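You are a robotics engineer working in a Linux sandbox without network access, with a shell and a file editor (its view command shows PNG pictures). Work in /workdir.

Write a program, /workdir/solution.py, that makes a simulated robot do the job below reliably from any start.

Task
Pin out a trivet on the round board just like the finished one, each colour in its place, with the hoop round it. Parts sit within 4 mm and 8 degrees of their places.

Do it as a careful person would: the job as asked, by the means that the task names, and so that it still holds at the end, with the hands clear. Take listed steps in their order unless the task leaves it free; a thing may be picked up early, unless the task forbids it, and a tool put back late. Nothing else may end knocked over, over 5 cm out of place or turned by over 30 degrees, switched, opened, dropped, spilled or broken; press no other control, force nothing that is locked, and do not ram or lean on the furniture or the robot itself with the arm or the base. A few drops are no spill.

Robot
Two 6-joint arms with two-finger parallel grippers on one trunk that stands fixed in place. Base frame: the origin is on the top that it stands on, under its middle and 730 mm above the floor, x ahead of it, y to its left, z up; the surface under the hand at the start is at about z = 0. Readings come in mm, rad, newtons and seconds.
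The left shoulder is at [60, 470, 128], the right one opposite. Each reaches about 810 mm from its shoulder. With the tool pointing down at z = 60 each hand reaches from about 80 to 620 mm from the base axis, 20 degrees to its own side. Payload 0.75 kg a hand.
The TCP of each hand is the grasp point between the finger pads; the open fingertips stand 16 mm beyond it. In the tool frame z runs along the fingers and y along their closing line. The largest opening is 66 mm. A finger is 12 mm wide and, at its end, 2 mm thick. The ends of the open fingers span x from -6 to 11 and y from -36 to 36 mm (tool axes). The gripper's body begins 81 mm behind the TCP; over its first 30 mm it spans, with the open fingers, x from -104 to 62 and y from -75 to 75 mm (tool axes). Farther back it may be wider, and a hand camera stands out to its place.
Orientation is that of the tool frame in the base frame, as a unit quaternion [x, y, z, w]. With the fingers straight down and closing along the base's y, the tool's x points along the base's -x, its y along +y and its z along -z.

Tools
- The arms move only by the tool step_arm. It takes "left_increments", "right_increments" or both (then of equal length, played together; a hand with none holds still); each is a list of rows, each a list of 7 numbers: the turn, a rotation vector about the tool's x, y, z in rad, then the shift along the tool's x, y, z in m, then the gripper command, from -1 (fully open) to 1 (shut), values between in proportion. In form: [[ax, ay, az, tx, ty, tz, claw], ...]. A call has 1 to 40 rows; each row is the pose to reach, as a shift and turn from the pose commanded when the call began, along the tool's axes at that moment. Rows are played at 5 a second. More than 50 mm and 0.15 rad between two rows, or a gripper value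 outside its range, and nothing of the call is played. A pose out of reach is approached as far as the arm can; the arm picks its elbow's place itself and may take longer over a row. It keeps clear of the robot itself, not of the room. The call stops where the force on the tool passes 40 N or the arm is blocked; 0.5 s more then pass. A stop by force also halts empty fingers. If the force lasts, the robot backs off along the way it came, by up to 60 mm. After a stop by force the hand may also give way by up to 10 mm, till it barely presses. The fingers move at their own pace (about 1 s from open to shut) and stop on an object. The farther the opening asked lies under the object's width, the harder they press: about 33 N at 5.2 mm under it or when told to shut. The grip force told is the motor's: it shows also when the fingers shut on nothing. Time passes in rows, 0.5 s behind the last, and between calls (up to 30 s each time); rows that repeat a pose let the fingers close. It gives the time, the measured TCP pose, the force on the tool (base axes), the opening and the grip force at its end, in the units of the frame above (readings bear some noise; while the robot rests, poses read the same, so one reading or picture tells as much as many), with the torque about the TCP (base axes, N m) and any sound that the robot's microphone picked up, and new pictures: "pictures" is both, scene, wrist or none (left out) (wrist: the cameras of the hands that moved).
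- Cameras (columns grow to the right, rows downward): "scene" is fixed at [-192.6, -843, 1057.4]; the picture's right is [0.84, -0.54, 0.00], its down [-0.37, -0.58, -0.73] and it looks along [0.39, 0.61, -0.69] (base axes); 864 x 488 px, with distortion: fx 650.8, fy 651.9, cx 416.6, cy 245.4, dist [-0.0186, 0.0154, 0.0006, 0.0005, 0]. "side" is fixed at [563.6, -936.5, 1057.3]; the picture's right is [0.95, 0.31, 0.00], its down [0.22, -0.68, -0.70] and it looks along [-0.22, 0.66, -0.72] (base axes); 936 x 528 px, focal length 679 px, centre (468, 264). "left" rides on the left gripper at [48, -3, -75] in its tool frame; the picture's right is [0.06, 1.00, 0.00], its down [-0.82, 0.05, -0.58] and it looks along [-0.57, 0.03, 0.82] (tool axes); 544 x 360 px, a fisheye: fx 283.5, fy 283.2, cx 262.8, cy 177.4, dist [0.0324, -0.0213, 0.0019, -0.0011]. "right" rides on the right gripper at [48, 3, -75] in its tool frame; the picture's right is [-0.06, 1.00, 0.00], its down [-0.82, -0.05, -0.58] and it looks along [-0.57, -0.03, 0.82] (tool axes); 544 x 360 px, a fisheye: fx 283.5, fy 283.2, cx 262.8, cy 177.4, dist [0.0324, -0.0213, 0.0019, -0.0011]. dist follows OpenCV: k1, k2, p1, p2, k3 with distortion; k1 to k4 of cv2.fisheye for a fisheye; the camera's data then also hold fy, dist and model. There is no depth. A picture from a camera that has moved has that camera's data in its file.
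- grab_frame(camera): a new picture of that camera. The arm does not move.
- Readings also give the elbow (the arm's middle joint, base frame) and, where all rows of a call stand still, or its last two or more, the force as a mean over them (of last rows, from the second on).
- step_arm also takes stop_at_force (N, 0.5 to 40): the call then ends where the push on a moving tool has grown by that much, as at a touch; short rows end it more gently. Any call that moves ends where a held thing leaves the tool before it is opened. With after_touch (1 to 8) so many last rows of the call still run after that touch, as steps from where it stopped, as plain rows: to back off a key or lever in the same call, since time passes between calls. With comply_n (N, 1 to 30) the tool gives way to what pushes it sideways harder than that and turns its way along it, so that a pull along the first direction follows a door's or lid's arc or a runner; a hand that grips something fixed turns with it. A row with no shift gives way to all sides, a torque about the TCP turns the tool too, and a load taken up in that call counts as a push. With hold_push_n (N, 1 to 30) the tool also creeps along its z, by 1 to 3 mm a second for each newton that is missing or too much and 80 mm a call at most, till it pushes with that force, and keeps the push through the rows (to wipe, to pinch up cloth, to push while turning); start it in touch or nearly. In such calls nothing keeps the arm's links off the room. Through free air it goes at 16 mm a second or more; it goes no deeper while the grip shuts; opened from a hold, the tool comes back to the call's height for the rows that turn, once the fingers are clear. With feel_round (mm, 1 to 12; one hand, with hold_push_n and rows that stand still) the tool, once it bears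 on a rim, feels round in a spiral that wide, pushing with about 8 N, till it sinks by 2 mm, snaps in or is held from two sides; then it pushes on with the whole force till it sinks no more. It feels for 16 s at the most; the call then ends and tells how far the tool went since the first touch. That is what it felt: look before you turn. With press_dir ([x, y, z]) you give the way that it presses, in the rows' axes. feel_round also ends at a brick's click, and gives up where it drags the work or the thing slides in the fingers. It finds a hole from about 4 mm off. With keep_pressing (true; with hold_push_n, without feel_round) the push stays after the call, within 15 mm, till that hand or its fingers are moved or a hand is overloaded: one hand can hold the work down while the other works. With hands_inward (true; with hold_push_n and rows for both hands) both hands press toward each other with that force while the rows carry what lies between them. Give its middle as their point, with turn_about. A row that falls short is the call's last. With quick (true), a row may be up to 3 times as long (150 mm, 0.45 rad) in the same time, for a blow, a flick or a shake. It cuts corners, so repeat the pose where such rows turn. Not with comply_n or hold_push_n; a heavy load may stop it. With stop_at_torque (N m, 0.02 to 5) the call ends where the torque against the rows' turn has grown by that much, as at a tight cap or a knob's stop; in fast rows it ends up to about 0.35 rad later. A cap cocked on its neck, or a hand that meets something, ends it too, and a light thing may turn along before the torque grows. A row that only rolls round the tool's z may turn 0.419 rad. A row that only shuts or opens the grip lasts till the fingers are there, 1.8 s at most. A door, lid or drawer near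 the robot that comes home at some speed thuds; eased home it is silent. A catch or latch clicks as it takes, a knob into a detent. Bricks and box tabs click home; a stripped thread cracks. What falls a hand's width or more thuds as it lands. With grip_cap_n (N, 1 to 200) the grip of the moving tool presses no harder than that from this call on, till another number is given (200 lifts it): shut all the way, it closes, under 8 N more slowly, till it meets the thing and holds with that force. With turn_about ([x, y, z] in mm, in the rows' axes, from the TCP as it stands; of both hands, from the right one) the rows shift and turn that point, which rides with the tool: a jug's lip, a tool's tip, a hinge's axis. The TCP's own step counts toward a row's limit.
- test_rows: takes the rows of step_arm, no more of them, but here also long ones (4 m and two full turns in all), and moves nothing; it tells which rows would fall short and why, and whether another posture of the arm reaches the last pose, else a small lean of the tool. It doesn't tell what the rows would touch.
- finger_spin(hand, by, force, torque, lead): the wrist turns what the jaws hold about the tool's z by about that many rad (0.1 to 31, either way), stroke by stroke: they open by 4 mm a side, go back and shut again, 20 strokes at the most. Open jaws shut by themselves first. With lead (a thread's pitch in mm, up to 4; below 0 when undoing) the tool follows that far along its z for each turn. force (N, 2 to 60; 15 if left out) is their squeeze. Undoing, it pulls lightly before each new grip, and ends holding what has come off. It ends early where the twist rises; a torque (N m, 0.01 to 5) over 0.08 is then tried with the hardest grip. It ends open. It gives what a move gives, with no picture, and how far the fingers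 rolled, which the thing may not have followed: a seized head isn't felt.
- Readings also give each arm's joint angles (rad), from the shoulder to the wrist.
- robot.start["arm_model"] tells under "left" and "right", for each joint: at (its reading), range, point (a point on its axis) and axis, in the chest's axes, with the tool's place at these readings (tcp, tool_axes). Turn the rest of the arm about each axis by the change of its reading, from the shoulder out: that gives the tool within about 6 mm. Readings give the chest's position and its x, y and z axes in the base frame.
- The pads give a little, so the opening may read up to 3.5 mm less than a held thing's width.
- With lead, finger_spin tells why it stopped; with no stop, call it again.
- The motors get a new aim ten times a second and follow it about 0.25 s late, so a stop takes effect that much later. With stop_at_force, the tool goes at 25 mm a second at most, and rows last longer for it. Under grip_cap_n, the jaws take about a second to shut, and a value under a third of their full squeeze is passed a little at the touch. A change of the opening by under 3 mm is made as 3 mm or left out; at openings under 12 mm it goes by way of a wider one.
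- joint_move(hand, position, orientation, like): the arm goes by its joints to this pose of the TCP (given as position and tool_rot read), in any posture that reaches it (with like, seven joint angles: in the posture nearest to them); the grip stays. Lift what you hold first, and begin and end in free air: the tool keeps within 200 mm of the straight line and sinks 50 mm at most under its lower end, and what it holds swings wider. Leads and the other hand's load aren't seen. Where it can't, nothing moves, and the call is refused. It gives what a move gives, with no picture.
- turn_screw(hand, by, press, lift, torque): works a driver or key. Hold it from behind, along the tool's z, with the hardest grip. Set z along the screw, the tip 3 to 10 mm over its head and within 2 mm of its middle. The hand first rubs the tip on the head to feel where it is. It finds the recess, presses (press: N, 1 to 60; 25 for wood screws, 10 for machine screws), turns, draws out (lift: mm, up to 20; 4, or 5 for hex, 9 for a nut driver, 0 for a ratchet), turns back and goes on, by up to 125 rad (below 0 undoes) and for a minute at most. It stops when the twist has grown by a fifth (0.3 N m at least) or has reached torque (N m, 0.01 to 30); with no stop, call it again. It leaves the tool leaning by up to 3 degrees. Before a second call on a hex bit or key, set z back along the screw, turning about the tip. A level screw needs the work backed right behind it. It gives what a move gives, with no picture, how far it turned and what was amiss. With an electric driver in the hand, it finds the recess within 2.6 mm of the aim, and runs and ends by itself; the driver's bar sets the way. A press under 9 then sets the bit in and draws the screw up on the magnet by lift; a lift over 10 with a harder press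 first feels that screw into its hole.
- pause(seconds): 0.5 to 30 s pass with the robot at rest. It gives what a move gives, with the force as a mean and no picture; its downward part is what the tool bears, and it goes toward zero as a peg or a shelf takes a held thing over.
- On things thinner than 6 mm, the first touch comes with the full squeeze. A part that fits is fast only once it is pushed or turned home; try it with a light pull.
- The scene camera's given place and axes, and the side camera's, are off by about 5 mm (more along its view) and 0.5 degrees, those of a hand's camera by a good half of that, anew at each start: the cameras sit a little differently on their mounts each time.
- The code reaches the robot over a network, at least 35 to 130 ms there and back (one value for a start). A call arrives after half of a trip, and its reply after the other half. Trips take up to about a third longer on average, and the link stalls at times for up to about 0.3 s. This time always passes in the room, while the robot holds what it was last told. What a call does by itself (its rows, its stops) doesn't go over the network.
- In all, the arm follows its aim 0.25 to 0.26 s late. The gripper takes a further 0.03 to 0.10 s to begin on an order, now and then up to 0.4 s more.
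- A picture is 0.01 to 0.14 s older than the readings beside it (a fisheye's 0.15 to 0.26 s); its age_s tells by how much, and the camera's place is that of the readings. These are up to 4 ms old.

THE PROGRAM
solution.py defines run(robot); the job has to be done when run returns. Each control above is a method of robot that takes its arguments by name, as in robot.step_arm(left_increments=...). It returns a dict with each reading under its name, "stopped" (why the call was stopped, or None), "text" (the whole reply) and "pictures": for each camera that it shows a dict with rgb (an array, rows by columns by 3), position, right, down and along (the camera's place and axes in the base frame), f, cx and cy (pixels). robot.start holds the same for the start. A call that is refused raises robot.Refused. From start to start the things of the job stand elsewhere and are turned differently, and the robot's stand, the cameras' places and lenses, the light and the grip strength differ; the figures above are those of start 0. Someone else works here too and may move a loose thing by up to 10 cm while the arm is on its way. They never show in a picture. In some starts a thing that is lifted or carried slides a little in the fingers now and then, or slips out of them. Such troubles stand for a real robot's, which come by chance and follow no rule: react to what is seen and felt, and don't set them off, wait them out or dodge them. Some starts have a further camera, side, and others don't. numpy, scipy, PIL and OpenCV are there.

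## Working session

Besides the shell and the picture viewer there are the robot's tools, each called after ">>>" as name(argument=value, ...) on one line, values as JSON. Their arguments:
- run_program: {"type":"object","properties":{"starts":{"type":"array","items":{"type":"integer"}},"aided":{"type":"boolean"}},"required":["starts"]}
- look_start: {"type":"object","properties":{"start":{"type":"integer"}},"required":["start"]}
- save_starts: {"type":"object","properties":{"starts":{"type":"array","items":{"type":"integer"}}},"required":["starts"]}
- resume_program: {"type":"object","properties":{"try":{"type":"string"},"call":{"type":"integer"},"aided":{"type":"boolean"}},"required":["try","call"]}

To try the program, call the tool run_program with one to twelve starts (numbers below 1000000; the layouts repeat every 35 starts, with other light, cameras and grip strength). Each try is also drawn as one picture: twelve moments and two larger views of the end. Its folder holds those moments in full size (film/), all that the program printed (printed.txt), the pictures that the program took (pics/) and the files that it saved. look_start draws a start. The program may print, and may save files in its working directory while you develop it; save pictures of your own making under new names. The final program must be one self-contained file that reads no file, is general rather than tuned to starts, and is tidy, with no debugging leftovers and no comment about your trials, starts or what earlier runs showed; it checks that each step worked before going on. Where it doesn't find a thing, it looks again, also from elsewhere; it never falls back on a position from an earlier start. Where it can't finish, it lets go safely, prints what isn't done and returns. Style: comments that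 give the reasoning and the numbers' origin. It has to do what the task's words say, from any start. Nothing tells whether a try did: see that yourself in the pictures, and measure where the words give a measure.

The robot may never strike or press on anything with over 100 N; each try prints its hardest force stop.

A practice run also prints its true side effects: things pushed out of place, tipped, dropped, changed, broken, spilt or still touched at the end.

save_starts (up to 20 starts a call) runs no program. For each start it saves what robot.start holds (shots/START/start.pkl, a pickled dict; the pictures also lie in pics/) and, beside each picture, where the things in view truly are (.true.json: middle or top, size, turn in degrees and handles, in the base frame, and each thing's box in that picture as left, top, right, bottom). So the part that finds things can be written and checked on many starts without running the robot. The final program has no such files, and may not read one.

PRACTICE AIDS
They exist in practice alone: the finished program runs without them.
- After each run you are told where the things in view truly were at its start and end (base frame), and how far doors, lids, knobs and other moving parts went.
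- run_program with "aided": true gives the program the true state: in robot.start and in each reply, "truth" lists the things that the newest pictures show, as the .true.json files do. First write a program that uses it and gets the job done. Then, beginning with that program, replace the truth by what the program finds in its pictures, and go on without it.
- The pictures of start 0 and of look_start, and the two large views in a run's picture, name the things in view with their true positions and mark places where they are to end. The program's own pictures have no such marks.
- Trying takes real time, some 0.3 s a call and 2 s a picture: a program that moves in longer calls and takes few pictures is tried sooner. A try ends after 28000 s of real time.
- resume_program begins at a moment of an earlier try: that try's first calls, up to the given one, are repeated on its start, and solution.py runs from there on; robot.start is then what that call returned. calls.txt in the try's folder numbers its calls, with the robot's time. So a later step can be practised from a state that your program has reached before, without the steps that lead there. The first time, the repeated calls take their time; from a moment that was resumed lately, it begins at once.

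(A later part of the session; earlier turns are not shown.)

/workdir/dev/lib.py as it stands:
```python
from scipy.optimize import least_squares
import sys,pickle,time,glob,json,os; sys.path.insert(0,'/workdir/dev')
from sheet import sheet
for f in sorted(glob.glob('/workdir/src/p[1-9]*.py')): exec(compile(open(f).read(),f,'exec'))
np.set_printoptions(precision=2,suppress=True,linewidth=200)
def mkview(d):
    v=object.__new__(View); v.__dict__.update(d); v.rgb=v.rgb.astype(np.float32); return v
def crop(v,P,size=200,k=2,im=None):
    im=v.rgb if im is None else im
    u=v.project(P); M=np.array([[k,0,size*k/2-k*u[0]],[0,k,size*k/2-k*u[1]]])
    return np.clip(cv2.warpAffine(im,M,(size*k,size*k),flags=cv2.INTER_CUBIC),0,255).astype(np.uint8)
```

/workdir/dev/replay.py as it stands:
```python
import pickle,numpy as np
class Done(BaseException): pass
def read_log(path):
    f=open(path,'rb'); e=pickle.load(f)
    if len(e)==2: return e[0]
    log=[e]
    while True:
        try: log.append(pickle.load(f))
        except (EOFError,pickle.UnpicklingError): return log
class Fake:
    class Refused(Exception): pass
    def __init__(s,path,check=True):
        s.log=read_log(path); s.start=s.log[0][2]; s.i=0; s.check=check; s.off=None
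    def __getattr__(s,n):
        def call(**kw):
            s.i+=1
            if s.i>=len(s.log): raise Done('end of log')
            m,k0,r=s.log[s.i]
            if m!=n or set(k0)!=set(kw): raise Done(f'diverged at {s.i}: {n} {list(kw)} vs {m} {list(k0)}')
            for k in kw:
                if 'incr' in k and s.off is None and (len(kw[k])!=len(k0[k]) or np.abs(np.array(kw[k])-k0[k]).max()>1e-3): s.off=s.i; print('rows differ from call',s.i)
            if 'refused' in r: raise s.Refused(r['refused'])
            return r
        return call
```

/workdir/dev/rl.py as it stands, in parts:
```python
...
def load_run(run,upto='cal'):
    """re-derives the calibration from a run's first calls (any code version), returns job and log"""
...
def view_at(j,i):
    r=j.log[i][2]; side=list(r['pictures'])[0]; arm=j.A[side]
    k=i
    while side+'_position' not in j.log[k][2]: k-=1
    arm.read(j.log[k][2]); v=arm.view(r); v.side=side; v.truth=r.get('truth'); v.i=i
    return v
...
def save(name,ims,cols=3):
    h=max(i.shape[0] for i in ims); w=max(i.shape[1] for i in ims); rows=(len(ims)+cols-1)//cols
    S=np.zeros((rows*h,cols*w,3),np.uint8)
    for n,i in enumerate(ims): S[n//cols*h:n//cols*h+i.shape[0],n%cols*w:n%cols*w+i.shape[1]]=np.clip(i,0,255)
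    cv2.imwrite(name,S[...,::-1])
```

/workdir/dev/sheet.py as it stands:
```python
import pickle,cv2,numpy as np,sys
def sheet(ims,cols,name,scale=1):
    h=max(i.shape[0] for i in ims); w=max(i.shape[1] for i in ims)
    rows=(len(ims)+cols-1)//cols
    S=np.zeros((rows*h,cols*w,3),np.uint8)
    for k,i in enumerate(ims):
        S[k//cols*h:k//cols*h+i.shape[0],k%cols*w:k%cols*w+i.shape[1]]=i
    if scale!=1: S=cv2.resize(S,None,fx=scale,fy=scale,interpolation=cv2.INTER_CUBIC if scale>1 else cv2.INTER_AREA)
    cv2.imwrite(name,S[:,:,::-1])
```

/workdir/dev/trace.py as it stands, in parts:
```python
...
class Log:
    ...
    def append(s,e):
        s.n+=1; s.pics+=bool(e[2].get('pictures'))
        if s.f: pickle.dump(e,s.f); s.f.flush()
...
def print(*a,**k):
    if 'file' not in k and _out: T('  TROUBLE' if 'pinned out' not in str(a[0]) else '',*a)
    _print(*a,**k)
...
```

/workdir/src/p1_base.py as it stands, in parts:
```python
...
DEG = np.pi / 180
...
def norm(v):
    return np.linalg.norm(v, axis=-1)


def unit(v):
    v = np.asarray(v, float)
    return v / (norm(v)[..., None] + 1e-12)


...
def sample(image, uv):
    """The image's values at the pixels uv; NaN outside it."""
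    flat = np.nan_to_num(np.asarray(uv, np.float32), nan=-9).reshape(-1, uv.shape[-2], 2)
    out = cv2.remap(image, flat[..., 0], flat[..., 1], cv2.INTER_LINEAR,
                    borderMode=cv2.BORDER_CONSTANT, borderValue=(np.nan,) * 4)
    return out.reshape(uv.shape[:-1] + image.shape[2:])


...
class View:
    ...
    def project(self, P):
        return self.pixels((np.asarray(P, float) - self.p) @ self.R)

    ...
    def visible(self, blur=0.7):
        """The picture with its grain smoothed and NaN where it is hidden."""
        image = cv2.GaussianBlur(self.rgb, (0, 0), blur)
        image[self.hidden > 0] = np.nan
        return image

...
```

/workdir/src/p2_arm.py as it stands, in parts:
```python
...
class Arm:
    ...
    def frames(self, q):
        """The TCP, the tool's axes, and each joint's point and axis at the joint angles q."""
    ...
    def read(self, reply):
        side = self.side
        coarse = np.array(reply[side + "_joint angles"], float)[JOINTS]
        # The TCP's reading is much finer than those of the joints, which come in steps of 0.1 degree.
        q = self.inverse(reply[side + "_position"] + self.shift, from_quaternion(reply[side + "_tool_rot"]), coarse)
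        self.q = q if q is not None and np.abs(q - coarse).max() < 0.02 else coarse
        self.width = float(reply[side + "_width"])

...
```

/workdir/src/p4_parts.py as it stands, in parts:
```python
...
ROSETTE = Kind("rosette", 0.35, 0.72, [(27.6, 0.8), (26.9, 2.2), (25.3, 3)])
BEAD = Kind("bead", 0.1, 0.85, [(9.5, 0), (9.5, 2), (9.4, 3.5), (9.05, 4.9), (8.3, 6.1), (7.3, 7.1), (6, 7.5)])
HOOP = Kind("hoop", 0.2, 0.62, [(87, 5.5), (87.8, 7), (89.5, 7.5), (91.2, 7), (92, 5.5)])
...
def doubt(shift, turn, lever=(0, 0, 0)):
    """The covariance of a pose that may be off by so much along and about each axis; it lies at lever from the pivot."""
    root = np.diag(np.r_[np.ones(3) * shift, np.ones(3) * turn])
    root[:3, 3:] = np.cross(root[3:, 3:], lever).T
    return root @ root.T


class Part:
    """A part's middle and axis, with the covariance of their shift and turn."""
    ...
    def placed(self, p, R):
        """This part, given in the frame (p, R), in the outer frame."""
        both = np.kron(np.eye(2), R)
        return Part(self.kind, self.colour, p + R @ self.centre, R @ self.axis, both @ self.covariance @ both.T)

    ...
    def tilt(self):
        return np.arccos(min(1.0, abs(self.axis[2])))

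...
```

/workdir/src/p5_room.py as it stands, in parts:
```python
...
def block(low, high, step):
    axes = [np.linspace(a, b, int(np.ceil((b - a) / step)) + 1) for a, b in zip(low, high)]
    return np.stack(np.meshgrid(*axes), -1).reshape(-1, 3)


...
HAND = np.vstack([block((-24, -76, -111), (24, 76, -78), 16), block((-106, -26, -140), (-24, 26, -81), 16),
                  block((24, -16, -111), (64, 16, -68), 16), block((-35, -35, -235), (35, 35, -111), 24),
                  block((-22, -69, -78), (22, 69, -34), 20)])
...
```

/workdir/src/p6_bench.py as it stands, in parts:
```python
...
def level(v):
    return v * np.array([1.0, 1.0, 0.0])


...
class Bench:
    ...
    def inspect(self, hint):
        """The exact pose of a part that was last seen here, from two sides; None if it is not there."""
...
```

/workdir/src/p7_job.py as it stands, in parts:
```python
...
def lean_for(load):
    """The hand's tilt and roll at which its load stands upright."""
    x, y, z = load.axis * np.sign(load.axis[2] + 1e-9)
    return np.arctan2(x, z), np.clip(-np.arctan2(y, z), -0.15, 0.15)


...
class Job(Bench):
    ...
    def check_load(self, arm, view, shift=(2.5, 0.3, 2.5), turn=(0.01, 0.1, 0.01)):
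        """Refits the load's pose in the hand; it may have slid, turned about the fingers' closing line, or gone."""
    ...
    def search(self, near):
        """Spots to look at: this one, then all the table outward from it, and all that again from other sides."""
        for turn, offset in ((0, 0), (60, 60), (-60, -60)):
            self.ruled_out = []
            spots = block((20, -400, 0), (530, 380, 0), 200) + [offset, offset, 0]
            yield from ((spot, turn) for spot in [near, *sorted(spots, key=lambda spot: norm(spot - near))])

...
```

```bash
cd /workdir && cat > dev/m9.py <<'E'
exec(open('dev/rl.py').read())
from replay import read_log
out=[]
for run in sorted(glob.glob('runs/01[23]_*')):
    f=Fake(run+'/log.pkl'); j=Job(f); A={a.side:a for a in j.arms}
    for i,(n,kw,r) in enumerate(f.log):
        if n!='step_arm' or 'refused' in r: continue
        side=[k for k in kw if 'incr' in k][0].split('_')[0]; a=A[side]; a.read(r)
        bad=any('reach' in k for k in r)
        p,R,pts,ax=a.frames(a.q); P=p+HAND@R.T
        rad=norm(level(P-a.shoulder)); low=P[:,2]<200
        u=unit(pts[2]-pts[1]); t=np.clip((P-pts[1])@u,0,norm(pts[2]-pts[1])); dup=norm(P-pts[1]-t[:,None]*u)
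        cam=p+R@[48,0,-75]
        if bad or (low.any() and rad[low].min()<112): out.append((rad[low].min(),f"{'BAD' if bad else 'ok '} {run[-8:]} {i} q{a.q} rad {rad[low].min():.0f} at z {P[low][rad[low].argmin(),2]:.0f} sh {norm(P-a.shoulder).min():.0f} upper {dup.min():.0f} cam r{norm(level(cam-a.shoulder)):.0f} z{cam[2]:.0f}"))
seen=set()
for r,s in sorted(out):
    k=(s[:12],round(r/3))
    if k not in seen or 'BAD' in s: print(s)
    seen.add(k)
E
python dev/m9.py | head -60; cat > dev/m10.py <<'E'
exec(open('dev/rl.py').read())
j=load_run('013_start150')
for i in range(267,277):
    n,kw,r=j.log[i]; print(i,n,r.get('right_position'),r.get('right_contact_force'),r.get('right_width'),r.get('right_gripper_force'))
ims=[view_at(j,i).rgb for i in (202,211,230,267,273) if j.log[i][2].get('pictures')]
j=load_run('013_start187'); ims.append(view_at(j,248).rgb)
save('pics/m10.png',[cv2.resize(i[20:260,130:400],None,fx=1.6,fy=1.6,interpolation=cv2.INTER_CUBIC) for i in ims],3)
E
python dev/m10.py
```

```text
ok  start223 272 q[ 0.69 -0.5   2.71 -0.01  0.96  0.03] rad 80 at z 111 sh 81 upper 81 cam r97 z117
ok  start223 276 q[ 0.69 -0.4   2.69 -0.01  0.96  0.03] rad 87 at z 107 sh 89 upper 89 cam r104 z112
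ok  start114 140 q[ 0.85 -0.61  2.71  0.01  0.87  0.02] rad 88 at z 158 sh 92 upper 92 cam r110 z125
BAD start223 266 q[ 0.43 -0.45  2.52  0.1   1.23 -1.87] rad 90 at z 174 sh 91 upper 91 cam r182 z151
ok  start453 302 q[ 0.03 -0.52  2.58  0.47  1.17 -1.87] rad 90 at z 186 sh 95 upper 95 cam r166 z143
ok  start340 148 q[ 0.89 -0.6   2.71 -0.06  0.85  0.01] rad 91 at z 156 sh 94 upper 94 cam r113 z123
BAD start415 283 q[ 0.56 -0.38  2.48  0.16  1.31 -2.18] rad 91 at z 135 sh 92 upper 92 cam r194 z145
BAD start223 261 q[ 0.44 -0.42  2.51  0.1   1.25 -1.5 ] rad 92 at z 128 sh 92 upper 92 cam r168 z153
BAD start150 346 q[ 0.58 -0.4   2.5   0.16  1.27 -1.6 ] rad 92 at z 128 sh 92 upper 92 cam r169 z149
BAD start415 288 q[ 0.54 -0.38  2.48  0.17  1.32 -2.16] rad 92 at z 137 sh 92 upper 92 cam r194 z146
ok  start340 147 q[ 0.87 -0.59  2.7  -0.05  0.85  0.01] rad 92 at z 156 sh 96 upper 96 cam r114 z124
BAD start150 351 q[ 0.63 -0.43  2.51  0.13  1.26 -1.84] rad 92 at z 132 sh 92 upper 92 cam r180 z149
BAD start415 278 q[ 0.54 -0.37  2.48  0.17  1.32 -2.25] rad 93 at z 135 sh 93 upper 93 cam r197 z144
BAD start150 336 q[ 0.6  -0.42  2.51  0.15  1.25 -1.85] rad 93 at z 128 sh 93 upper 93 cam r180 z147
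BAD start150 356 q[ 0.62 -0.42  2.51  0.13  1.25 -1.82] rad 93 at z 128 sh 93 upper 93 cam r179 z148
BAD start415 273 q[ 0.54 -0.37  2.47  0.18  1.34 -2.28] rad 93 at z 137 sh 94 upper 94 cam r198 z146
BAD start150 341 q[ 0.61 -0.42  2.51  0.13  1.25 -1.82] rad 94 at z 129 sh 94 upper 94 cam r179 z148
ok  start150 258 q[ 0.88 -0.53  2.51  0.1   1.18 -1.86] rad 94 at z 178 sh 101 upper 101 cam r187 z169
BAD _start23 274 q[ 0.36 -0.32  2.45  0.12  1.34 -1.46] rad 95 at z 137 sh 95 upper 95 cam r171 z151
ok  start114 144 q[ 0.86 -0.53  2.7   0.    0.86  0.03] rad 95 at z 154 sh 97 upper 97 cam r115 z120
ok  start223 273 q[ 0.68 -0.27  2.65 -0.01  0.96  0.02] rad 95 at z 99 sh 99 upper 99 cam r112 z103
ok  _start41 371 q[ 1.13 -0.51  2.72  0.02  0.77 -0.11] rad 96 at z 142 sh 97 upper 97 cam r118 z108
ok  start340 154 q[ 0.88 -0.52  2.69 -0.05  0.85  0.  ] rad 97 at z 153 sh 99 upper 99 cam r117 z119
ok  _start23 273 q[ 0.05 -0.38  2.48  0.29  1.31 -2.3 ] rad 98 at z 134 sh 98 upper 98 cam r198 z144
ok  start114 238 q[ 1.65 -0.5   2.49  0.03  1.19 -1.91] rad 99 at z 180 sh 105 upper 105 cam r199 z172
ok  _start78 305 q[ 0.34 -0.46  2.69 -0.01  0.83  0.1 ] rad 100 at z 146 sh 101 upper 101 cam r120 z111
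ok  _start23 280 q[ 0.65 -0.38  2.62  0.01  1.01  0.03] rad 101 at z 118 sh 101 upper 101 cam r117 z124
ok  _start41 375 q[ 1.14 -0.44  2.71  0.02  0.77 -0.1 ] rad 101 at z 136 sh 102 upper 102 cam r122 z102
ok  start187 295 q[ 0.24 -0.49  2.71  0.06  0.76 -0.05] rad 101 at z 142 sh 102 upper 102 cam r123 z109
ok  start340 306 q[ 2.2  -0.5   2.72 -0.02  0.73 -0.04] rad 102 at z 139 sh 102 upper 102 cam r125 z107
ok  _start78 306 q[ 0.34 -0.45  2.69 -0.01  0.82  0.1 ] rad 102 at z 144 sh 103 upper 103 cam r122 z109
ok  start150 350 q[ 0.46 -0.32  2.44  0.19  1.31 -2.63] rad 104 at z 197 sh 117 upper 110 cam r221 z140
ok  start415 277 q[ 0.47 -0.32  2.44  0.2   1.35 -2.66] rad 104 at z 198 sh 112 upper 106 cam r216 z140
ok  start265 320 q[ 0.38 -0.61  2.56  0.04  1.08 -0.01] rad 104 at z 189 sh 113 upper 113 cam r123 z169
ok  _start23 285 q[ 0.65 -0.32  2.61  0.01  1.01  0.03] rad 104 at z 114 sh 105 upper 105 cam r121 z119
ok  start187 294 q[ 0.24 -0.47  2.7   0.06  0.76 -0.05] rad 105 at z 142 sh 106 upper 106 cam r126 z109
ok  start114 142 q[ 0.85 -0.41  2.67  0.01  0.86  0.01] rad 106 at z 146 sh 106 upper 106 cam r122 z110
ok  start223 270 q[ 0.27 -0.3   2.43  0.18  1.31 -2.62] rad 106 at z 196 sh 120 upper 112 cam r224 z139
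ok  start340 146 q[ 1.48 -0.4   2.47 -0.35  1.26  2.22] rad 106 at z 177 sh 111 upper 111 cam r203 z149
ok  _start23 355 q[ 0.32 -0.44  2.67  0.    0.82 -0.02] rad 107 at z 146 sh 108 upper 108 cam r125 z111
ok  start340 149 q[ 0.89 -0.41  2.66 -0.05  0.85  0.01] rad 107 at z 147 sh 107 upper 107 cam r124 z112
ok  2_start4 136 q[ 0.67 -0.63  2.55  0.02  1.07 -0.02] rad 107 at z 191 sh 116 upper 116 cam r126 z172
ok  start223 265 q[ 0.26 -0.3   2.43  0.18  1.31 -2.62] rad 107 at z 197 sh 120 upper 112 cam r224 z139
ok  start114 141 q[ 0.84 -0.42  2.66  0.01  0.86  0.01] rad 107 at z 148 sh 107 upper 107 cam r124 z112
ok  start187 299 q[ 0.25 -0.42  2.69  0.06  0.76 -0.04] rad 108 at z 138 sh 108 upper 108 cam r127 z103
ok  start453 303 q[ 0.67 -0.44  2.68  0.1   0.79 -0.08] rad 108 at z 143 sh 109 upper 109 cam r128 z109
ok  _start78 304 q[ 0.96 -0.36  2.5  -0.31  1.19  2.34] rad 108 at z 159 sh 111 upper 111 cam r209 z136
ok  start265 159 q[ 0.62 -0.6   2.5   0.03  1.17 -0.06] rad 109 at z 190 sh 120 upper 120 cam r125 z184
ok  start150 259 q[ 1.14 -0.36  2.62  0.02  0.95  0.04] rad 109 at z 113 sh 110 upper 110 cam r126 z119
ok  _start78 144 q[ 0.7  -0.58  2.51 -0.1   1.14 -0.07] rad 110 at z 199 sh 120 upper 120 cam r130 z180
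ok  start379 133 q[ 0.61 -0.58  2.53 -0.01  1.1   0.01] rad 110 at z 192 sh 118 upper 118 cam r128 z172
ok  start340 150 q[ 0.88 -0.39  2.65 -0.05  0.85  0.01] rad 110 at z 145 sh 111 upper 111 cam r127 z110
ok  _start23 281 q[ 0.65 -0.21  2.58  0.01  1.01  0.04] rad 111 at z 106 sh 113 upper 113 cam r128 z109
ok  start265 305 q[ 1.33 -0.41  2.65  0.03  0.84 -0.01] rad 111 at z 148 sh 112 upper 112 cam r129 z113
ok  _start41 141 q[ 0.62 -0.58  2.53  0.05  1.09  0.01] rad 111 at z 191 sh 119 upper 119 cam r129 z171
ok  start150 257 q[ 1.12 -0.45  2.44  0.    1.32 -0.01] rad 112 at z 182 sh 124 upper 121 cam r129 z186
ok  start415 225 q[ 1.34 -0.46  2.72 -0.13  0.61  0.47] rad 112 at z 128 sh 112 upper 112 cam r142 z98
267 grab_frame None None None None
268 step_arm [246.0, 101.9, 57.1] [-7.9, -18.1, -1.9] 17.1 33.1
269 step_arm [246.7, 103.4, 55.7] [-2.5, -5.4, 4.5] 17.1 33.0
270 step_arm [246.8, 103.4, 55.5] [-4.9, -11.2, 12.6] 17.1 33.2
271 step_arm [245.8, 105.1, 50.9] [-4.3, -11.1, 15.1] 17.6 33.2
272 step_arm [246.0, 101.5, 38.6] [5.8, 16.7, 18.5] 17.1 32.9
273 grab_frame None None None None
274 step_arm [245.8, 101.3, 38.8] [2.8, 4.6, 1.4] 17.1 33.2
275 step_arm [244.1, 103.2, 39.9] [2.4, 6.4, 1.4] 26.0 0.1
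276 step_arm [245.5, 103.4, 77.0] [9.5, 24.8, 0.9] 26.0 0.1
```

View /workdir/pics/m10.png

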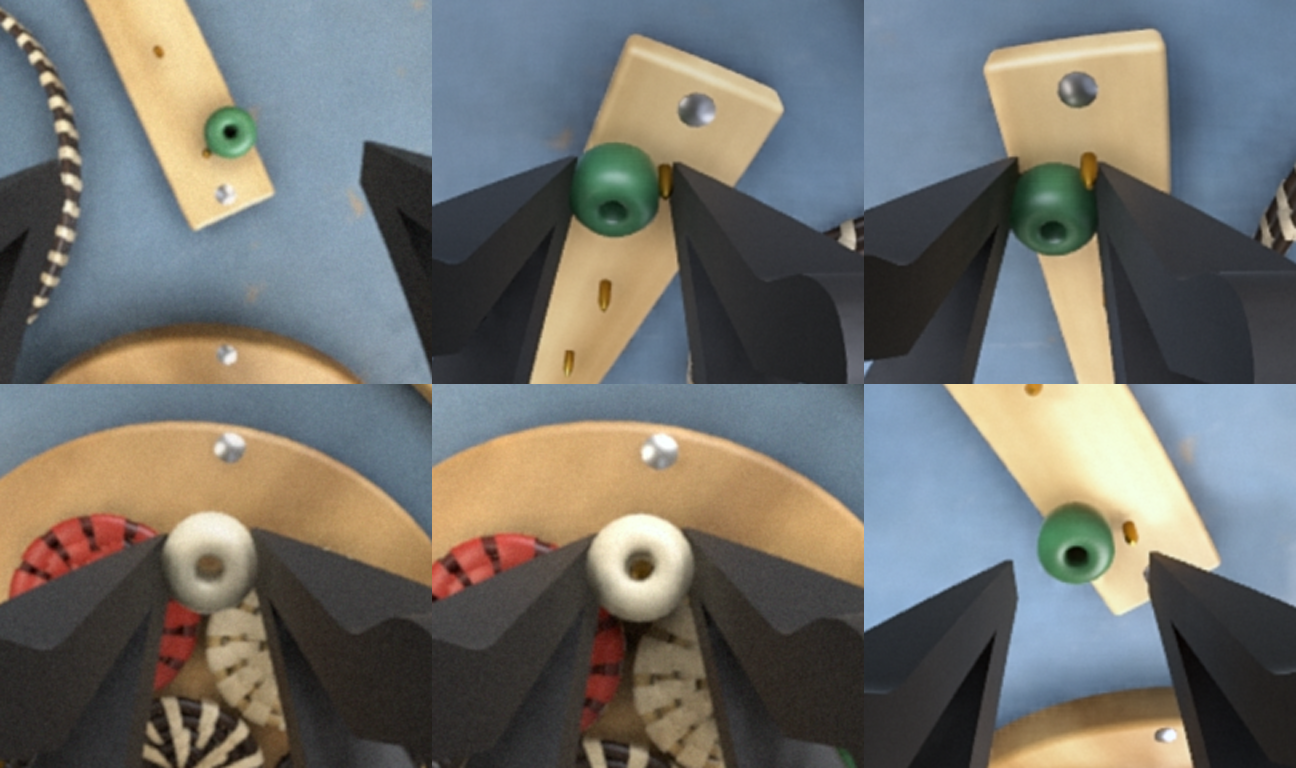

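```bash
cd /workdir && cat > dev/m11.py <<'E'
exec(open('dev/rl.py').read())
import re
ims=[]
for run in ('013_start150','013_start187','013_start41','013_start265','013_start301','013_start453','012_start4','012_start17'):
    j=load_run(run)
    for l in open(f'runs/{run}/trace.txt'):
        m=re.match(r' *(\d+) .*inspect.*-> \w+ bead \[([^]]*)\].*true \w+ \[([^]]*)\]',l)
        if m and 9<float(m[3].split(',')[2])<20:
            i=int(m[1]); c=np.array(m[2].split(),float); break
    idx=[k for k in range(i,i-6,-1) if j.log[k][2].get('pictures')][:2]
    for k in idx:
        v=view_at(j,k); g=block(c*[1,1,0]+[-40,-40,15],c*[1,1,0]+[40,40,15],.5).reshape(161,161,3)
        rgb=sample(v.visible(.5),v.project(g)); y=(rgb[...,1]-rgb[...,2])/(rgb[...,1]+rgb[...,2]+20)
        im=np.nan_to_num(rgb); im2=np.dstack([np.nan_to_num(y)*400]*3); im2[np.nan_to_num(y)>.33]=[255,0,0]; ims+= [im,im2]
        print(run,k,np.nanpercentile(y,[50,90,99,100]))
save('pics/m11.png',ims,8)
E
python dev/m11.py
```

```text
013_start150 202 [-0.05  0.16  0.18  0.45]
013_start150 201 [-0.05  0.15  0.2   0.38]
013_start187 247 [-0.07  0.12  0.19  0.49]
013_start187 246 [-0.07  0.12  0.21  0.58]
013_start41 392 [-0.03  0.17  0.19  0.43]
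013_start41 391 [-0.01  0.15  0.2   0.49]
013_start265 243 [-0.05  0.18  0.2   0.44]
013_start265 242 [-0.05  0.18  0.2   0.48]
013_start301 281 [-0.05  0.16  0.18  0.44]
013_start301 280 [-0.05  0.15  0.19  0.56]
013_start453 264 [-0.06  0.15  0.18  0.48]
013_start453 263 [-0.06  0.16  0.2   0.66]
012_start4 179 [-0.03  0.16  0.18  0.54]
012_start4 178 [-0.03  0.14  0.19  0.59]Traceback (most recent call last):
  File "/workdir/dev/m11.py", line 12, in <module>
    v=view_at(j,k); g=block(c*[1,1,0]+[-40,-40,15],c*[1,1,0]+[40,40,15],.5).reshape(161,161,3)
                      ~~~~~~~~~~~~~~~~~~~~~~~~~~~~~~~~~~~~~~~~~~~~~~~~~~~~~~~~~~~~~^^^^^^^^^^^
ValueError: cannot reshape array of size 78246 into shape (161,161,3)
```

```bash
cd /workdir && sed -i 's/g=block(c\*/c=c.round(); g=block(c*/' dev/m11.py && python dev/m11.py | tail -2
```

```text
012_start17 253 [-0.05  0.12  0.19  0.43]
012_start17 252 [-0.05  0.15  0.22  0.51]
```

View /workdir/pics/m11.png

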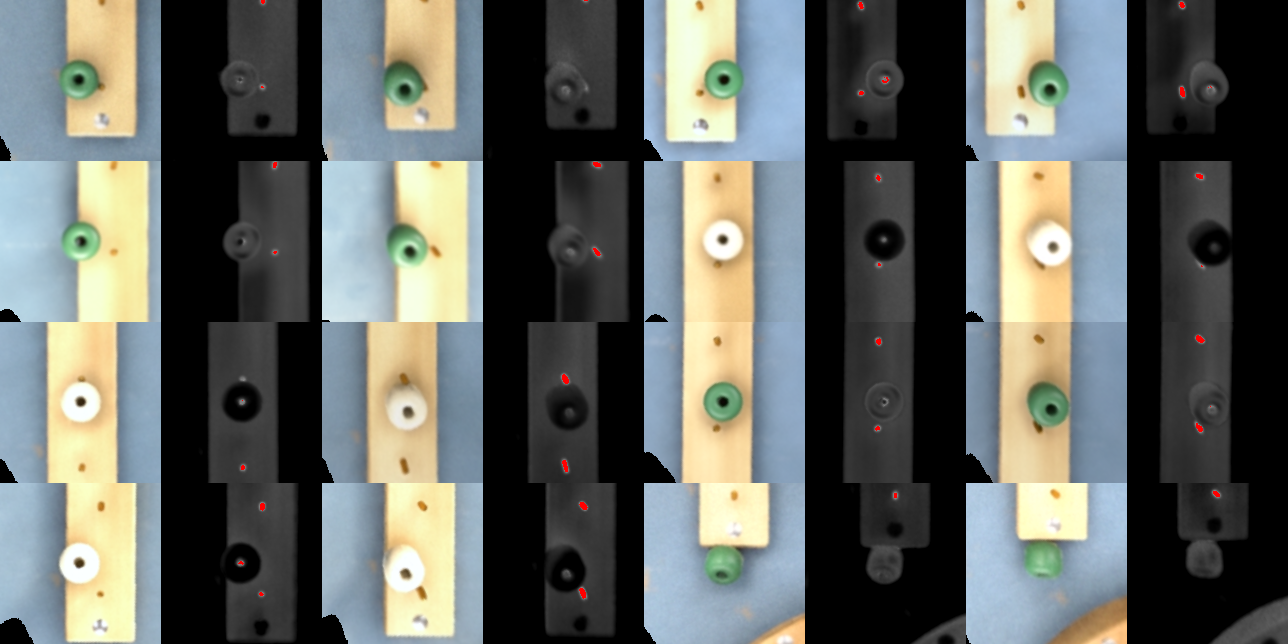

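```bash
cd /workdir && for s in 41 114 187 301 453; do echo == $s; grep -E "INDIRECT|SETDOWN|insert False" runs/013_start$s/trace.txt | cut -c1-100; done; echo; awk '/FILL/{buf=""} {buf=buf"\n"$0} /insert False/{if(n++<1)print buf}' runs/013_start41/trace.txt | grep -v -E "notice|shift" | cut -c1-170 | head -48
```

```text
== 41
 227    606   insert False
 229    613   SETDOWN [378.7 141.5  15.9]
 241    644   insert False
 244    651   SETDOWN [399.5 141.2  16.4]
 255    681   insert False
 258    688   SETDOWN [400.  139.6  15. ]
 272    723   insert False
 276    731   SETDOWN [399.2 140.3  18. ]
 287    762   insert False
 290    770   SETDOWN [400.4 140.1  15.1]
== 114
 252    650   insert False
 255    657   SETDOWN [100.2 140.9  10. ]
 385    959   insert False
 388    972   SETDOWN [479.  260.5  11.2]
== 187
 319    820   insert False
 324    831   SETDOWN [ 540.8 -417.9    7.3]
== 301
 286    738   insert False
 290    749   SETDOWN [ 259.6 -120.4   12.9]
 342    876   insert False
 346    885   SETDOWN [ 80.1 158.    9.2]
== 453
 215    574   insert False
 218    581   SETDOWN [420.2 160.4   8.9]


 218    567 FILL green bead [315.1 105.   25.5]
 220    575   inspect [ 149.5 -108.6   10.4] -> green bead [ 149.7 -107.6    7.5] t0 m0.94 [true green [152.0, -107.0, 8.0] t0]
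 220    575   grasp left hold [ 3.  0. 11.] tilt 6 turn 3 direct
 223    594    settle True 0 [-1.   0.8 -1.6]
 224    596    settle True 0 [-0.5 -1.  -0.3]
 225    599    load [ 3.8  0.  10.5] [2.9 0.1] m1.00 sw0.1 w17.2 new at [ 148.6 -107.7    7.5] t3 [true green [152.0, -107.0, 8.0] t0]
 227    606    load [6.  0.1 5.7] [-32.2  -0.1] m0.79 sw0.2 w17.2 new at [310.3  98.3  62.3] t37 [true green [312.0, 96.0, 58.0] t3]
 227    606   insert False
```

```bash
cd /workdir && grep -B5 -A14 "left the tool" runs/013_start265/trace.txt | grep -v -E "shift|TROUBLE|settle True" | cut -c1-170 | head -24; grep -A22 "FILL striped hoop" runs/013_start265/trace.txt | cut -c1-170 | head -18
```

```text
 149    387   inspect [224.3 341.6  20.9] -> cream rosette [224.3 341.6  25.1] t0 m0.66 [true cream [222.0, 344.0, 25.0] t0]
 149    387   grasp left hold [ 3.   0.  11.5] tilt 6 turn -1 direct
 153    398    load [ 4.2 -0.  11.1] [ 6.5 -1.4] m0.64 sw0.6 w54.7 new at [224.8 340.7  25.4] t1 [true cream [223.0, 343.0, 25.0] t0]
 154    400    STOP stopped in row 7 (left hand): the held thing left the tool; the commanded pose is now the measured one []
 159    411    notice rR[314,295,22]0.94 cR[226,341,24]0.66
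 160    414    notice rR[312,297,24]0.92 cR[225,341,24]0.78
 160    414   inspect [224.3 341.6  25.1] -> cream rosette [225.  341.   25.1] t0 m0.69 [true cream [223.0, 344.0, 25.0] t0]
 160    414   grasp left hold [ 3.   0.  11.5] tilt 6 turn 34 direct
 164    426    load [ 3.   0.  11.9] [ 4.  -0.9] m0.73 sw-0.1 w54.0 new at [225.  341.   25.1] t3 [true cream [223.0, 344.0, 25.0] t0]
 166    434    load [ 3.   0.  11.9] [ 4.  -0.9] m0.73 sw-0.1 w54.0 same at [278.4 -19.6  52.8] t2 [true cream [281.0, -16.0, 52.0] t2]
 168    436    load [ 3.   0.  11.9] [ 4.  -0.9] m0.73 sw-0.1 w54.0 same at [278.2 -19.7  44.7] t1 [true cream [280.0, -16.0, 45.0] t2]
 174    443    load [ 3.   0.  11.9] [ 4.  -0.9] m0.73 sw-0.1 w54.0 same at [278.3 -21.5  31.3] t0 [true cream [280.0, -18.0, 31.0] t2]
 337    835 FILL striped hoop [279.1  36.5  25.5]
 338    840    notice sH[396,-293,7]0.86
 339    843    notice sH[396,-293,8]0.87
 339    843   inspect [ 396.3 -292.2    6.2] -> striped hoop [ 395.7 -292.6    7.6] t0 m0.86 [true striped [400.0, -287.0, 8.0] t0]
 339    843   TROUBLE Trying again for the striped hoop: no hand can get at the striped hoop.
 340    848    notice sH[396,-292,7]0.85
 341    851    notice sH[396,-293,8]0.85
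 341    851   inspect [ 395.7 -292.6    7.6] -> striped hoop [ 396.2 -292.5    7.6] t0 m0.85 [true striped [400.0, -287.0, 8.0] t0]
 341    851   TROUBLE Trying again for the striped hoop: no hand can get at the striped hoop.
 342    855    notice sH[397,-292,7]0.85
 343    859    notice sH[396,-292,8]0.86
 343    859   inspect [ 396.2 -292.5    7.6] -> striped hoop [ 396.  -292.3    7.8] t0 m0.85 [true striped [400.0, -287.0, 8.0] t0]
 343    859   grasp right hold [ 3.  89.5 18. ] tilt -12 turn -28 direct
 344    864    settle True 0 [ 1.4 -0.   0.5]
 347    868    settle True 2 [ 0.8 -0.2  0.5]
 348    871    load [ 1.8 89.5 20.1] [-14.3   0.6] m0.62 sw-0.0 w4.7 new at [ 397.1 -291.5    4.5] t2 [true striped [402.0, -287.0, 8.0] t0]
 350    879    load [ 1.8 89.5 20.1] [-14.3   0.6] m0.62 sw-0.0 w4.7 same at [278.   36.8  57.8] t0 [true striped [279.0, 40.0, 60.0] t2]
 350    879    shift [-0.8  0.1 -0.2]
```

```bash
cd /workdir && for s in 114 187 301 453; do grep -B3 "insert False" runs/013_start$s/trace.txt | grep -E "load" | cut -c1-170; done; cat > dev/m12.py <<'E'
exec(open('dev/rl.py').read())
ims=[]
for run,idx in (('41',(225,227,241)),('114',(252,)),('301',(286,342)),('453',(213,215))):
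    j=load_run('013_start'+run)
    for i in idx:
        v=view_at(j,i); arm=j.A[v.side]; v.p,v.R=arm.mount
        ims.append(crop(v,np.array([3,0,11.]),80,4))
save('pics/m12.png',ims,4)
E
python dev/m12.py
```

```text
 250    647    load [ 3.8  0.2 12. ] [-26.6   0.2] m0.97 sw0.8 w17.6 same at [200.6 101.1  50.8] t1 [true cream [201.0, 99.0, 51.0] t3]
 252    650    load [ 3.2  0.2 12.3] [-38.1   0.8] m0.89 sw0.8 w17.6 new at [190.9 106.5  44.6] t12 [true cream [191.0, 104.0, 46.0] t3]
 383    954    load [  3.9 -89.6  17.3] [-1.  -1.3] m0.58 sw-0.9 w4.8 new at [229.   46.4  26.8] t2 [true striped [230.0, 43.0, 26.0] t0]
 385    959    load [  3.8 -89.1  26.1] [-12.7  -8.6] m0.60 sw-0.9 w4.8 new at [230.6  43.6  49.9] t14 [true striped [230.0, 41.0, 54.0] t3]
 318    818    load [ 0.2 88.9 11.7] [-1.2 -0.6] m0.69 sw-0.4 w4.4 new at [ 411.8 -254.7    3.7] t1 [true striped [413.0, -251.0, 8.0] t0]
 285    736    load [ 2.6  2.6 10.4] [70.  -8.6] m0.53 sw-0.1 w17.7 new at [ 195.2 -155.6   16.6] t72 [true cream [204.0, -152.0, 18.0] t0]
 340    866    load [ 0.7 89.1 13. ] [-1.  -0.2] m0.65 sw-0.1 w4.4 new at [ 393.6 -295.6    7. ] t1 [true striped [400.0, -292.0, 8.0] t0]
 342    876    load [ 1.3 89.2 11.1] [ 1.2 -0.3] m0.74 sw-0.4 w4.4 new at [273.   36.7  56.2] t3 [true striped [279.0, 39.0, 55.0] t2]
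 213    572    load [ 3.1  0.2 11. ] [-20.2   0.2] m0.94 sw0.1 w17.6 same at [375.  100.7  56.2] t4 [true green [376.0, 96.0, 57.0] t2]
 215    574    load [ 1.6  0.2 13.1] [-57.4  -0.2] m0.95 sw0.1 w17.6 new at [366.8 108.5  48.3] t39 [true green [367.0, 105.0, 51.0] t0]Traceback (most recent call last):
  File "/workdir/dev/m12.py", line 6, in <module>
    v=view_at(j,i); arm=j.A[v.side]; v.p,v.R=arm.mount
  File "<string>", line 26, in view_at
IndexError: list index out of range
```

View /workdir/pics/m12.png

```text
The path /workdir/pics/m12.png does not exist. Please provide a valid path.
```

```bash
cd /workdir && sed -i 's/(286,342)/(285,)/; s/(225,227,241)/(225,227)/; s/(252,)/(250,252)/' dev/m12.py && python dev/m12.py; grep -E "^ *(28[0-6]) " runs/013_start301/trace.txt | cut -c1-170;  grep -E "^ *(31[5-9]|32[0-2]) " runs/013_start187/trace.txt | cut -c1-170; grep -E "^ *(37[3-9]|38[0-5]) " runs/013_start114/trace.txt | grep -v shift | cut -c1-170
```

```text
 280    722    notice gB[30,-128,11]0.97 cB[200,-154,14]0.88
 281    725    notice gB[30,-127,11]0.97 cB[198,-156,15]0.87
 281    725   inspect [ 201.6 -155.2   13.5] -> cream bead [ 198.5 -155.8   17.6] t0 m0.86 [true cream [205.0, -153.0, 18.0] t0]
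 281    725   grasp right hold [ 3.  0. 11.] tilt 0 turn 4 direct
 282    730    settle True 0 [-0.8  0.2  0.6]
 284    733    settle True 1 [-0.8 -0.  -0.6]
 285    736    load [ 2.6  2.6 10.4] [70.  -8.6] m0.53 sw-0.1 w17.7 new at [ 195.2 -155.6   16.6] t72 [true cream [204.0, -152.0, 18.0] t0]
 286    738   insert False
 315    812    settle True 1 [ 1.3 -0.4 -1.4]
 317    816    settle True 1 [ 1.   0.4 -0.7]
 318    818    load [ 0.2 88.9 11.7] [-1.2 -0.6] m0.69 sw-0.4 w4.4 new at [ 411.8 -254.7    3.7] t1 [true striped [413.0, -251.0, 8.0] t0]
 319    820   insert False
 320    825    load [ 0.3 88.9 11.3] [-0.2 -0.5] m0.71 sw-0.5 w4.4 new at [ 539.  -423.    31.5] t1 [true striped [540.0, -419.0, 36.0] t2]
 375    926    NOSHOW striped hoop [-1.2  1.7  1.6] t3 m0.49 s0.88 striped [true striped [229.0, 41.0, 26.0] t0]
 376    928    notice 
 378    942    notice 
 378    942   inspect [228.3  42.8  25.5] -> striped hoop [229.7  44.4  30.6] t0 m0.47 [true striped [229.0, 41.0, 26.0] t0]
 378    942   grasp left hold [  3.  -89.5  14. ] tilt -0 turn 14 direct
 380    949    settle True 1 [ 0.3 -1.1  0.3]
 382    952    settle True 1 [ 0.9  0.6 -0.2]
 383    954    load [  3.9 -89.6  17.3] [-1.  -1.3] m0.58 sw-0.9 w4.8 new at [229.   46.4  26.8] t2 [true striped [230.0, 43.0, 26.0] t0]
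 385    959    load [  3.8 -89.1  26.1] [-12.7  -8.6] m0.60 sw-0.9 w4.8 new at [230.6  43.6  49.9] t14 [true striped [230.0, 41.0, 54.0] t3]
 385    959   insert False
```

View /workdir/pics/m12.png

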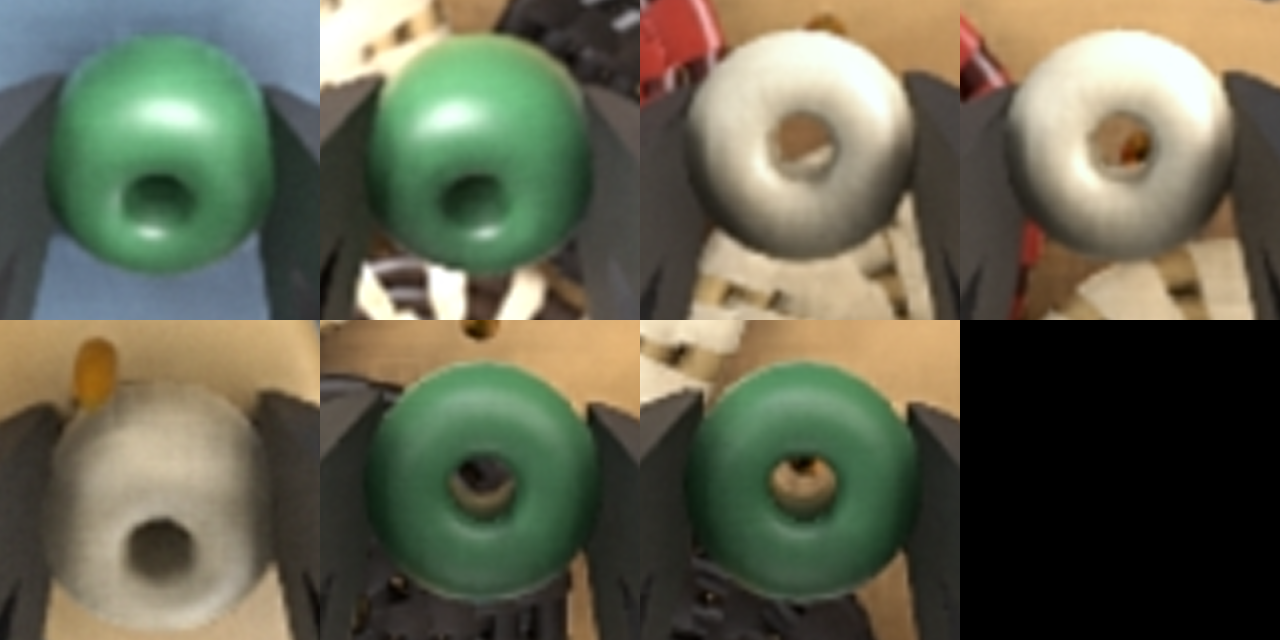

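```bash
cd /workdir && mkdir -p cache && cat > dev/mkhold.py <<'E'
exec(open('dev/rl.py').read())
import re
for run in sys.argv[1:]:
    j=load_run(run); chains=[]; kind=None
    for l in open(f'runs/{run}/trace.txt'):
        m=re.match(r' *(\d+) +\d+ FILL (\w+) (\w+)',l)
        if m: colour,kind=m[2],m[3]
        m=re.search(r'grasp (\w+) hold \[([^]]*)\] tilt (-?\d+)',l)
        if m: chains.append(dict(run=run,kind=kind,colour=colour,side=m[1],hold=np.array(m[2].split(),float),tilt=float(m[3]),steps=[]))
        m=re.match(r' *(\d+) +\d+ +load .*true \w+ \[([^]]*)\] t(\d+)',l)
        if m:
            v=view_at(j,int(m[1])); arm=j.A[v.side]; d=dict(v.__dict__); d['rgb']=np.clip(v.rgb,0,255).astype(np.uint8); d['truth']=None
            chains[-1]['steps'].append(dict(i=int(m[1]),view=d,mount=arm.mount,width=arm.width,true=np.array(m[2].split(','),float),tilt=float(m[3])))
    pickle.dump([c for c in chains if c['steps']],open(f'cache/{run}.hold','wb'))
E
R=$(ls runs | grep -E "^01[23]_"); echo $R | xargs -n 4 -P 2 python dev/mkhold.py; du -sh cache
cat > dev/holdtest.py <<'E'
exec(open('dev/lib.py').read())
K=dict(rosette=ROSETTE,bead=BEAD,hoop=HOOP)
class A: pass
def chains(kinds):
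    for f in sorted(glob.glob('cache/*.hold')):
        for c in pickle.load(open(f,'rb')):
            if c['kind'] in kinds: yield c
def play(c):
    t=c['tilt']*DEG; load=Part(K[c['kind']],c['colour'],c['hold'],[np.sin(t),0,np.cos(t)],doubt(0,0)); load.swell=None
    arm=A(); arm.load=load; out=[]
    for n,s in enumerate(c['steps']):
        v=mkview(s['view']); arm.mount,arm.width=s['mount'],s['width']; old=arm.load
        try: Job.check_load(None,arm,v,*(([1.5,1,1],[.02,.06,.02]) if n==0 else ()))
        except Trouble as e: out.append((s,None,str(e))); continue
        out.append((s,arm.load.placed(*v.tool),f"{arm.load.centre} {np.array(lean_for(arm.load))/DEG} m{arm.load.match:.2f} {'same' if old is arm.load else 'new'}"))
    return out
if __name__=='__main__':
    E=collections.defaultdict(list)
    for c in chains(sys.argv[1:]):
        shown=0
        for n,(s,p,txt) in enumerate(play(c)):
            e=99 if p is None else abs(p.tilt()/DEG-s['tilt']); dz=99 if p is None else p.centre[2]-s['true'][2]
            E[c['kind']].append((e,abs(dz),n>0 and 'new' in txt))
            if (e>dict(bead=7,rosette=4.5,hoop=2.5)[c['kind']] or abs(dz)>dict(bead=3,rosette=3,hoop=4.5)[c['kind']]) and not shown: shown=1; print(c['run'],s['i'],n,c['colour'],c['kind'],txt,f"err {e:.0f} true t{s['tilt']:.0f} dz {dz:.1f}")
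    for k,e in E.items(): e=np.array(e); print(k,len(e),'tilt',np.percentile(e[:,0],[50,90,99]),'dz',np.percentile(e[:,1],[50,90,99]),'changed',e[:,2].sum())
E
(python dev/holdtest.py rosette hoop > /tmp/a.txt &); python dev/holdtest.py bead; sleep 20; cat /tmp/a.txt
```

```text
721M	cache
012_start17 262 2 green bead [ 0.96  0.14 14.73] [-50.34   0.86] m0.90 new err 34 true t1 dz -0.5
012_start23 284 0 cream bead [ 3.45 -0.09 10.85] [-17.75   0.01] m0.82 new err 46 true t52 dz 0.4
013_start114 221 1 green bead [4.03 0.09 8.65] [-4.74  1.  ] m0.92 new err 3 true t4 dz 3.2
013_start114 252 2 cream bead [6.   0.43 8.01] [-28.6    4.47] m0.86 new err 1 true t3 dz 3.8
013_start114 271 1 cream bead [ 4.21 -0.    4.1 ] [-4.73  0.39] m0.70 new err 1 true t4 dz 6.1
013_start114 339 0 green bead [ 3.2   0.65 11.45] [-35.84  -0.07] m0.56 new err 36 true t0 dz -1.1
013_start150 197 3 cream bead [3.55 0.04 8.83] [-5.39  1.09] m0.69 new err 12 true t1 dz 1.5
013_start265 250 1 cream bead [6.29 0.2  4.12] [-9.37  0.16] m0.81 new err 15 true t3 dz 6.5
013_start301 206 3 cream bead [ 3.08 -0.11 10.34] [14.85  0.47] m0.79 new err 7 true t1 dz 1.4
013_start301 285 0 cream bead [ 2.05 -0.14  8.28] [-74.84   0.01] m0.54 new err 75 true t0 dz 0.7
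013_start379 213 0 green bead [ 1.92  0.07 11.14] [8.81 0.54] m0.89 new err 9 true t0 dz -2.1
013_start41 241 1 green bead [8.92 0.1  3.59] [-17.39   0.42] m0.76 new err 13 true t3 dz 7.6
013_start41 255 1 green bead [ 5.29 -0.18  5.2 ] [-15.99   0.14] m0.97 new err 10 true t2 dz 6.1
013_start41 272 1 green bead [ 8.42 -0.04  1.53] [-12.68  -0.72] m0.73 new err 11 true t3 dz 9.3
013_start41 304 1 green bead [ 6.53 -0.23  5.57] [-14.95   0.46] m0.82 new err 9 true t0 dz 4.9
013_start453 215 2 green bead [ 1.55  0.17 13.2 ] [-57.32  -0.46] m0.93 new err 39 true t0 dz -2.8
bead 426 tilt [ 1.18  4.64 40.11] dz [0.67 1.71 6.4 ] changed 44.0
012_start4 339 6 striped hoop [ 4.51 88.73 11.95] [ 1.47 -0.5 ] m0.67 same err 4 true t5 dz -1.7
013_start114 386 2 striped hoop [  4.04 -89.17  21.73] [-5.37 -3.38] m0.54 new err 7 true t14 dz -1.6
013_start187 318 0 striped hoop [-0.16 88.86 12.01] [-1.04 -0.91] m0.70 new err 1 true t0 dz -4.6
013_start265 82 3 black rosette [ 3.04  0.04 11.26] [7.45 0.31] m0.81 same err 5 true t5 dz 0.7
013_start265 348 0 striped hoop [ 1.97 89.44 19.8 ] [-14.48   0.77] m0.63 new err 3 true t0 dz -3.1
013_start41 424 1 striped hoop [ 4.61 89.4  10.7 ] [ 3.14 -0.83] m0.63 new err 3 true t2 dz 1.0
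rosette 452 tilt [0.87 1.71 3.53] dz [0.46 1.11 1.67] changed 10.0
hoop 85 tilt [0.65 1.99 9.04] dz [1.01 2.26 6.55] changed 32.0
```

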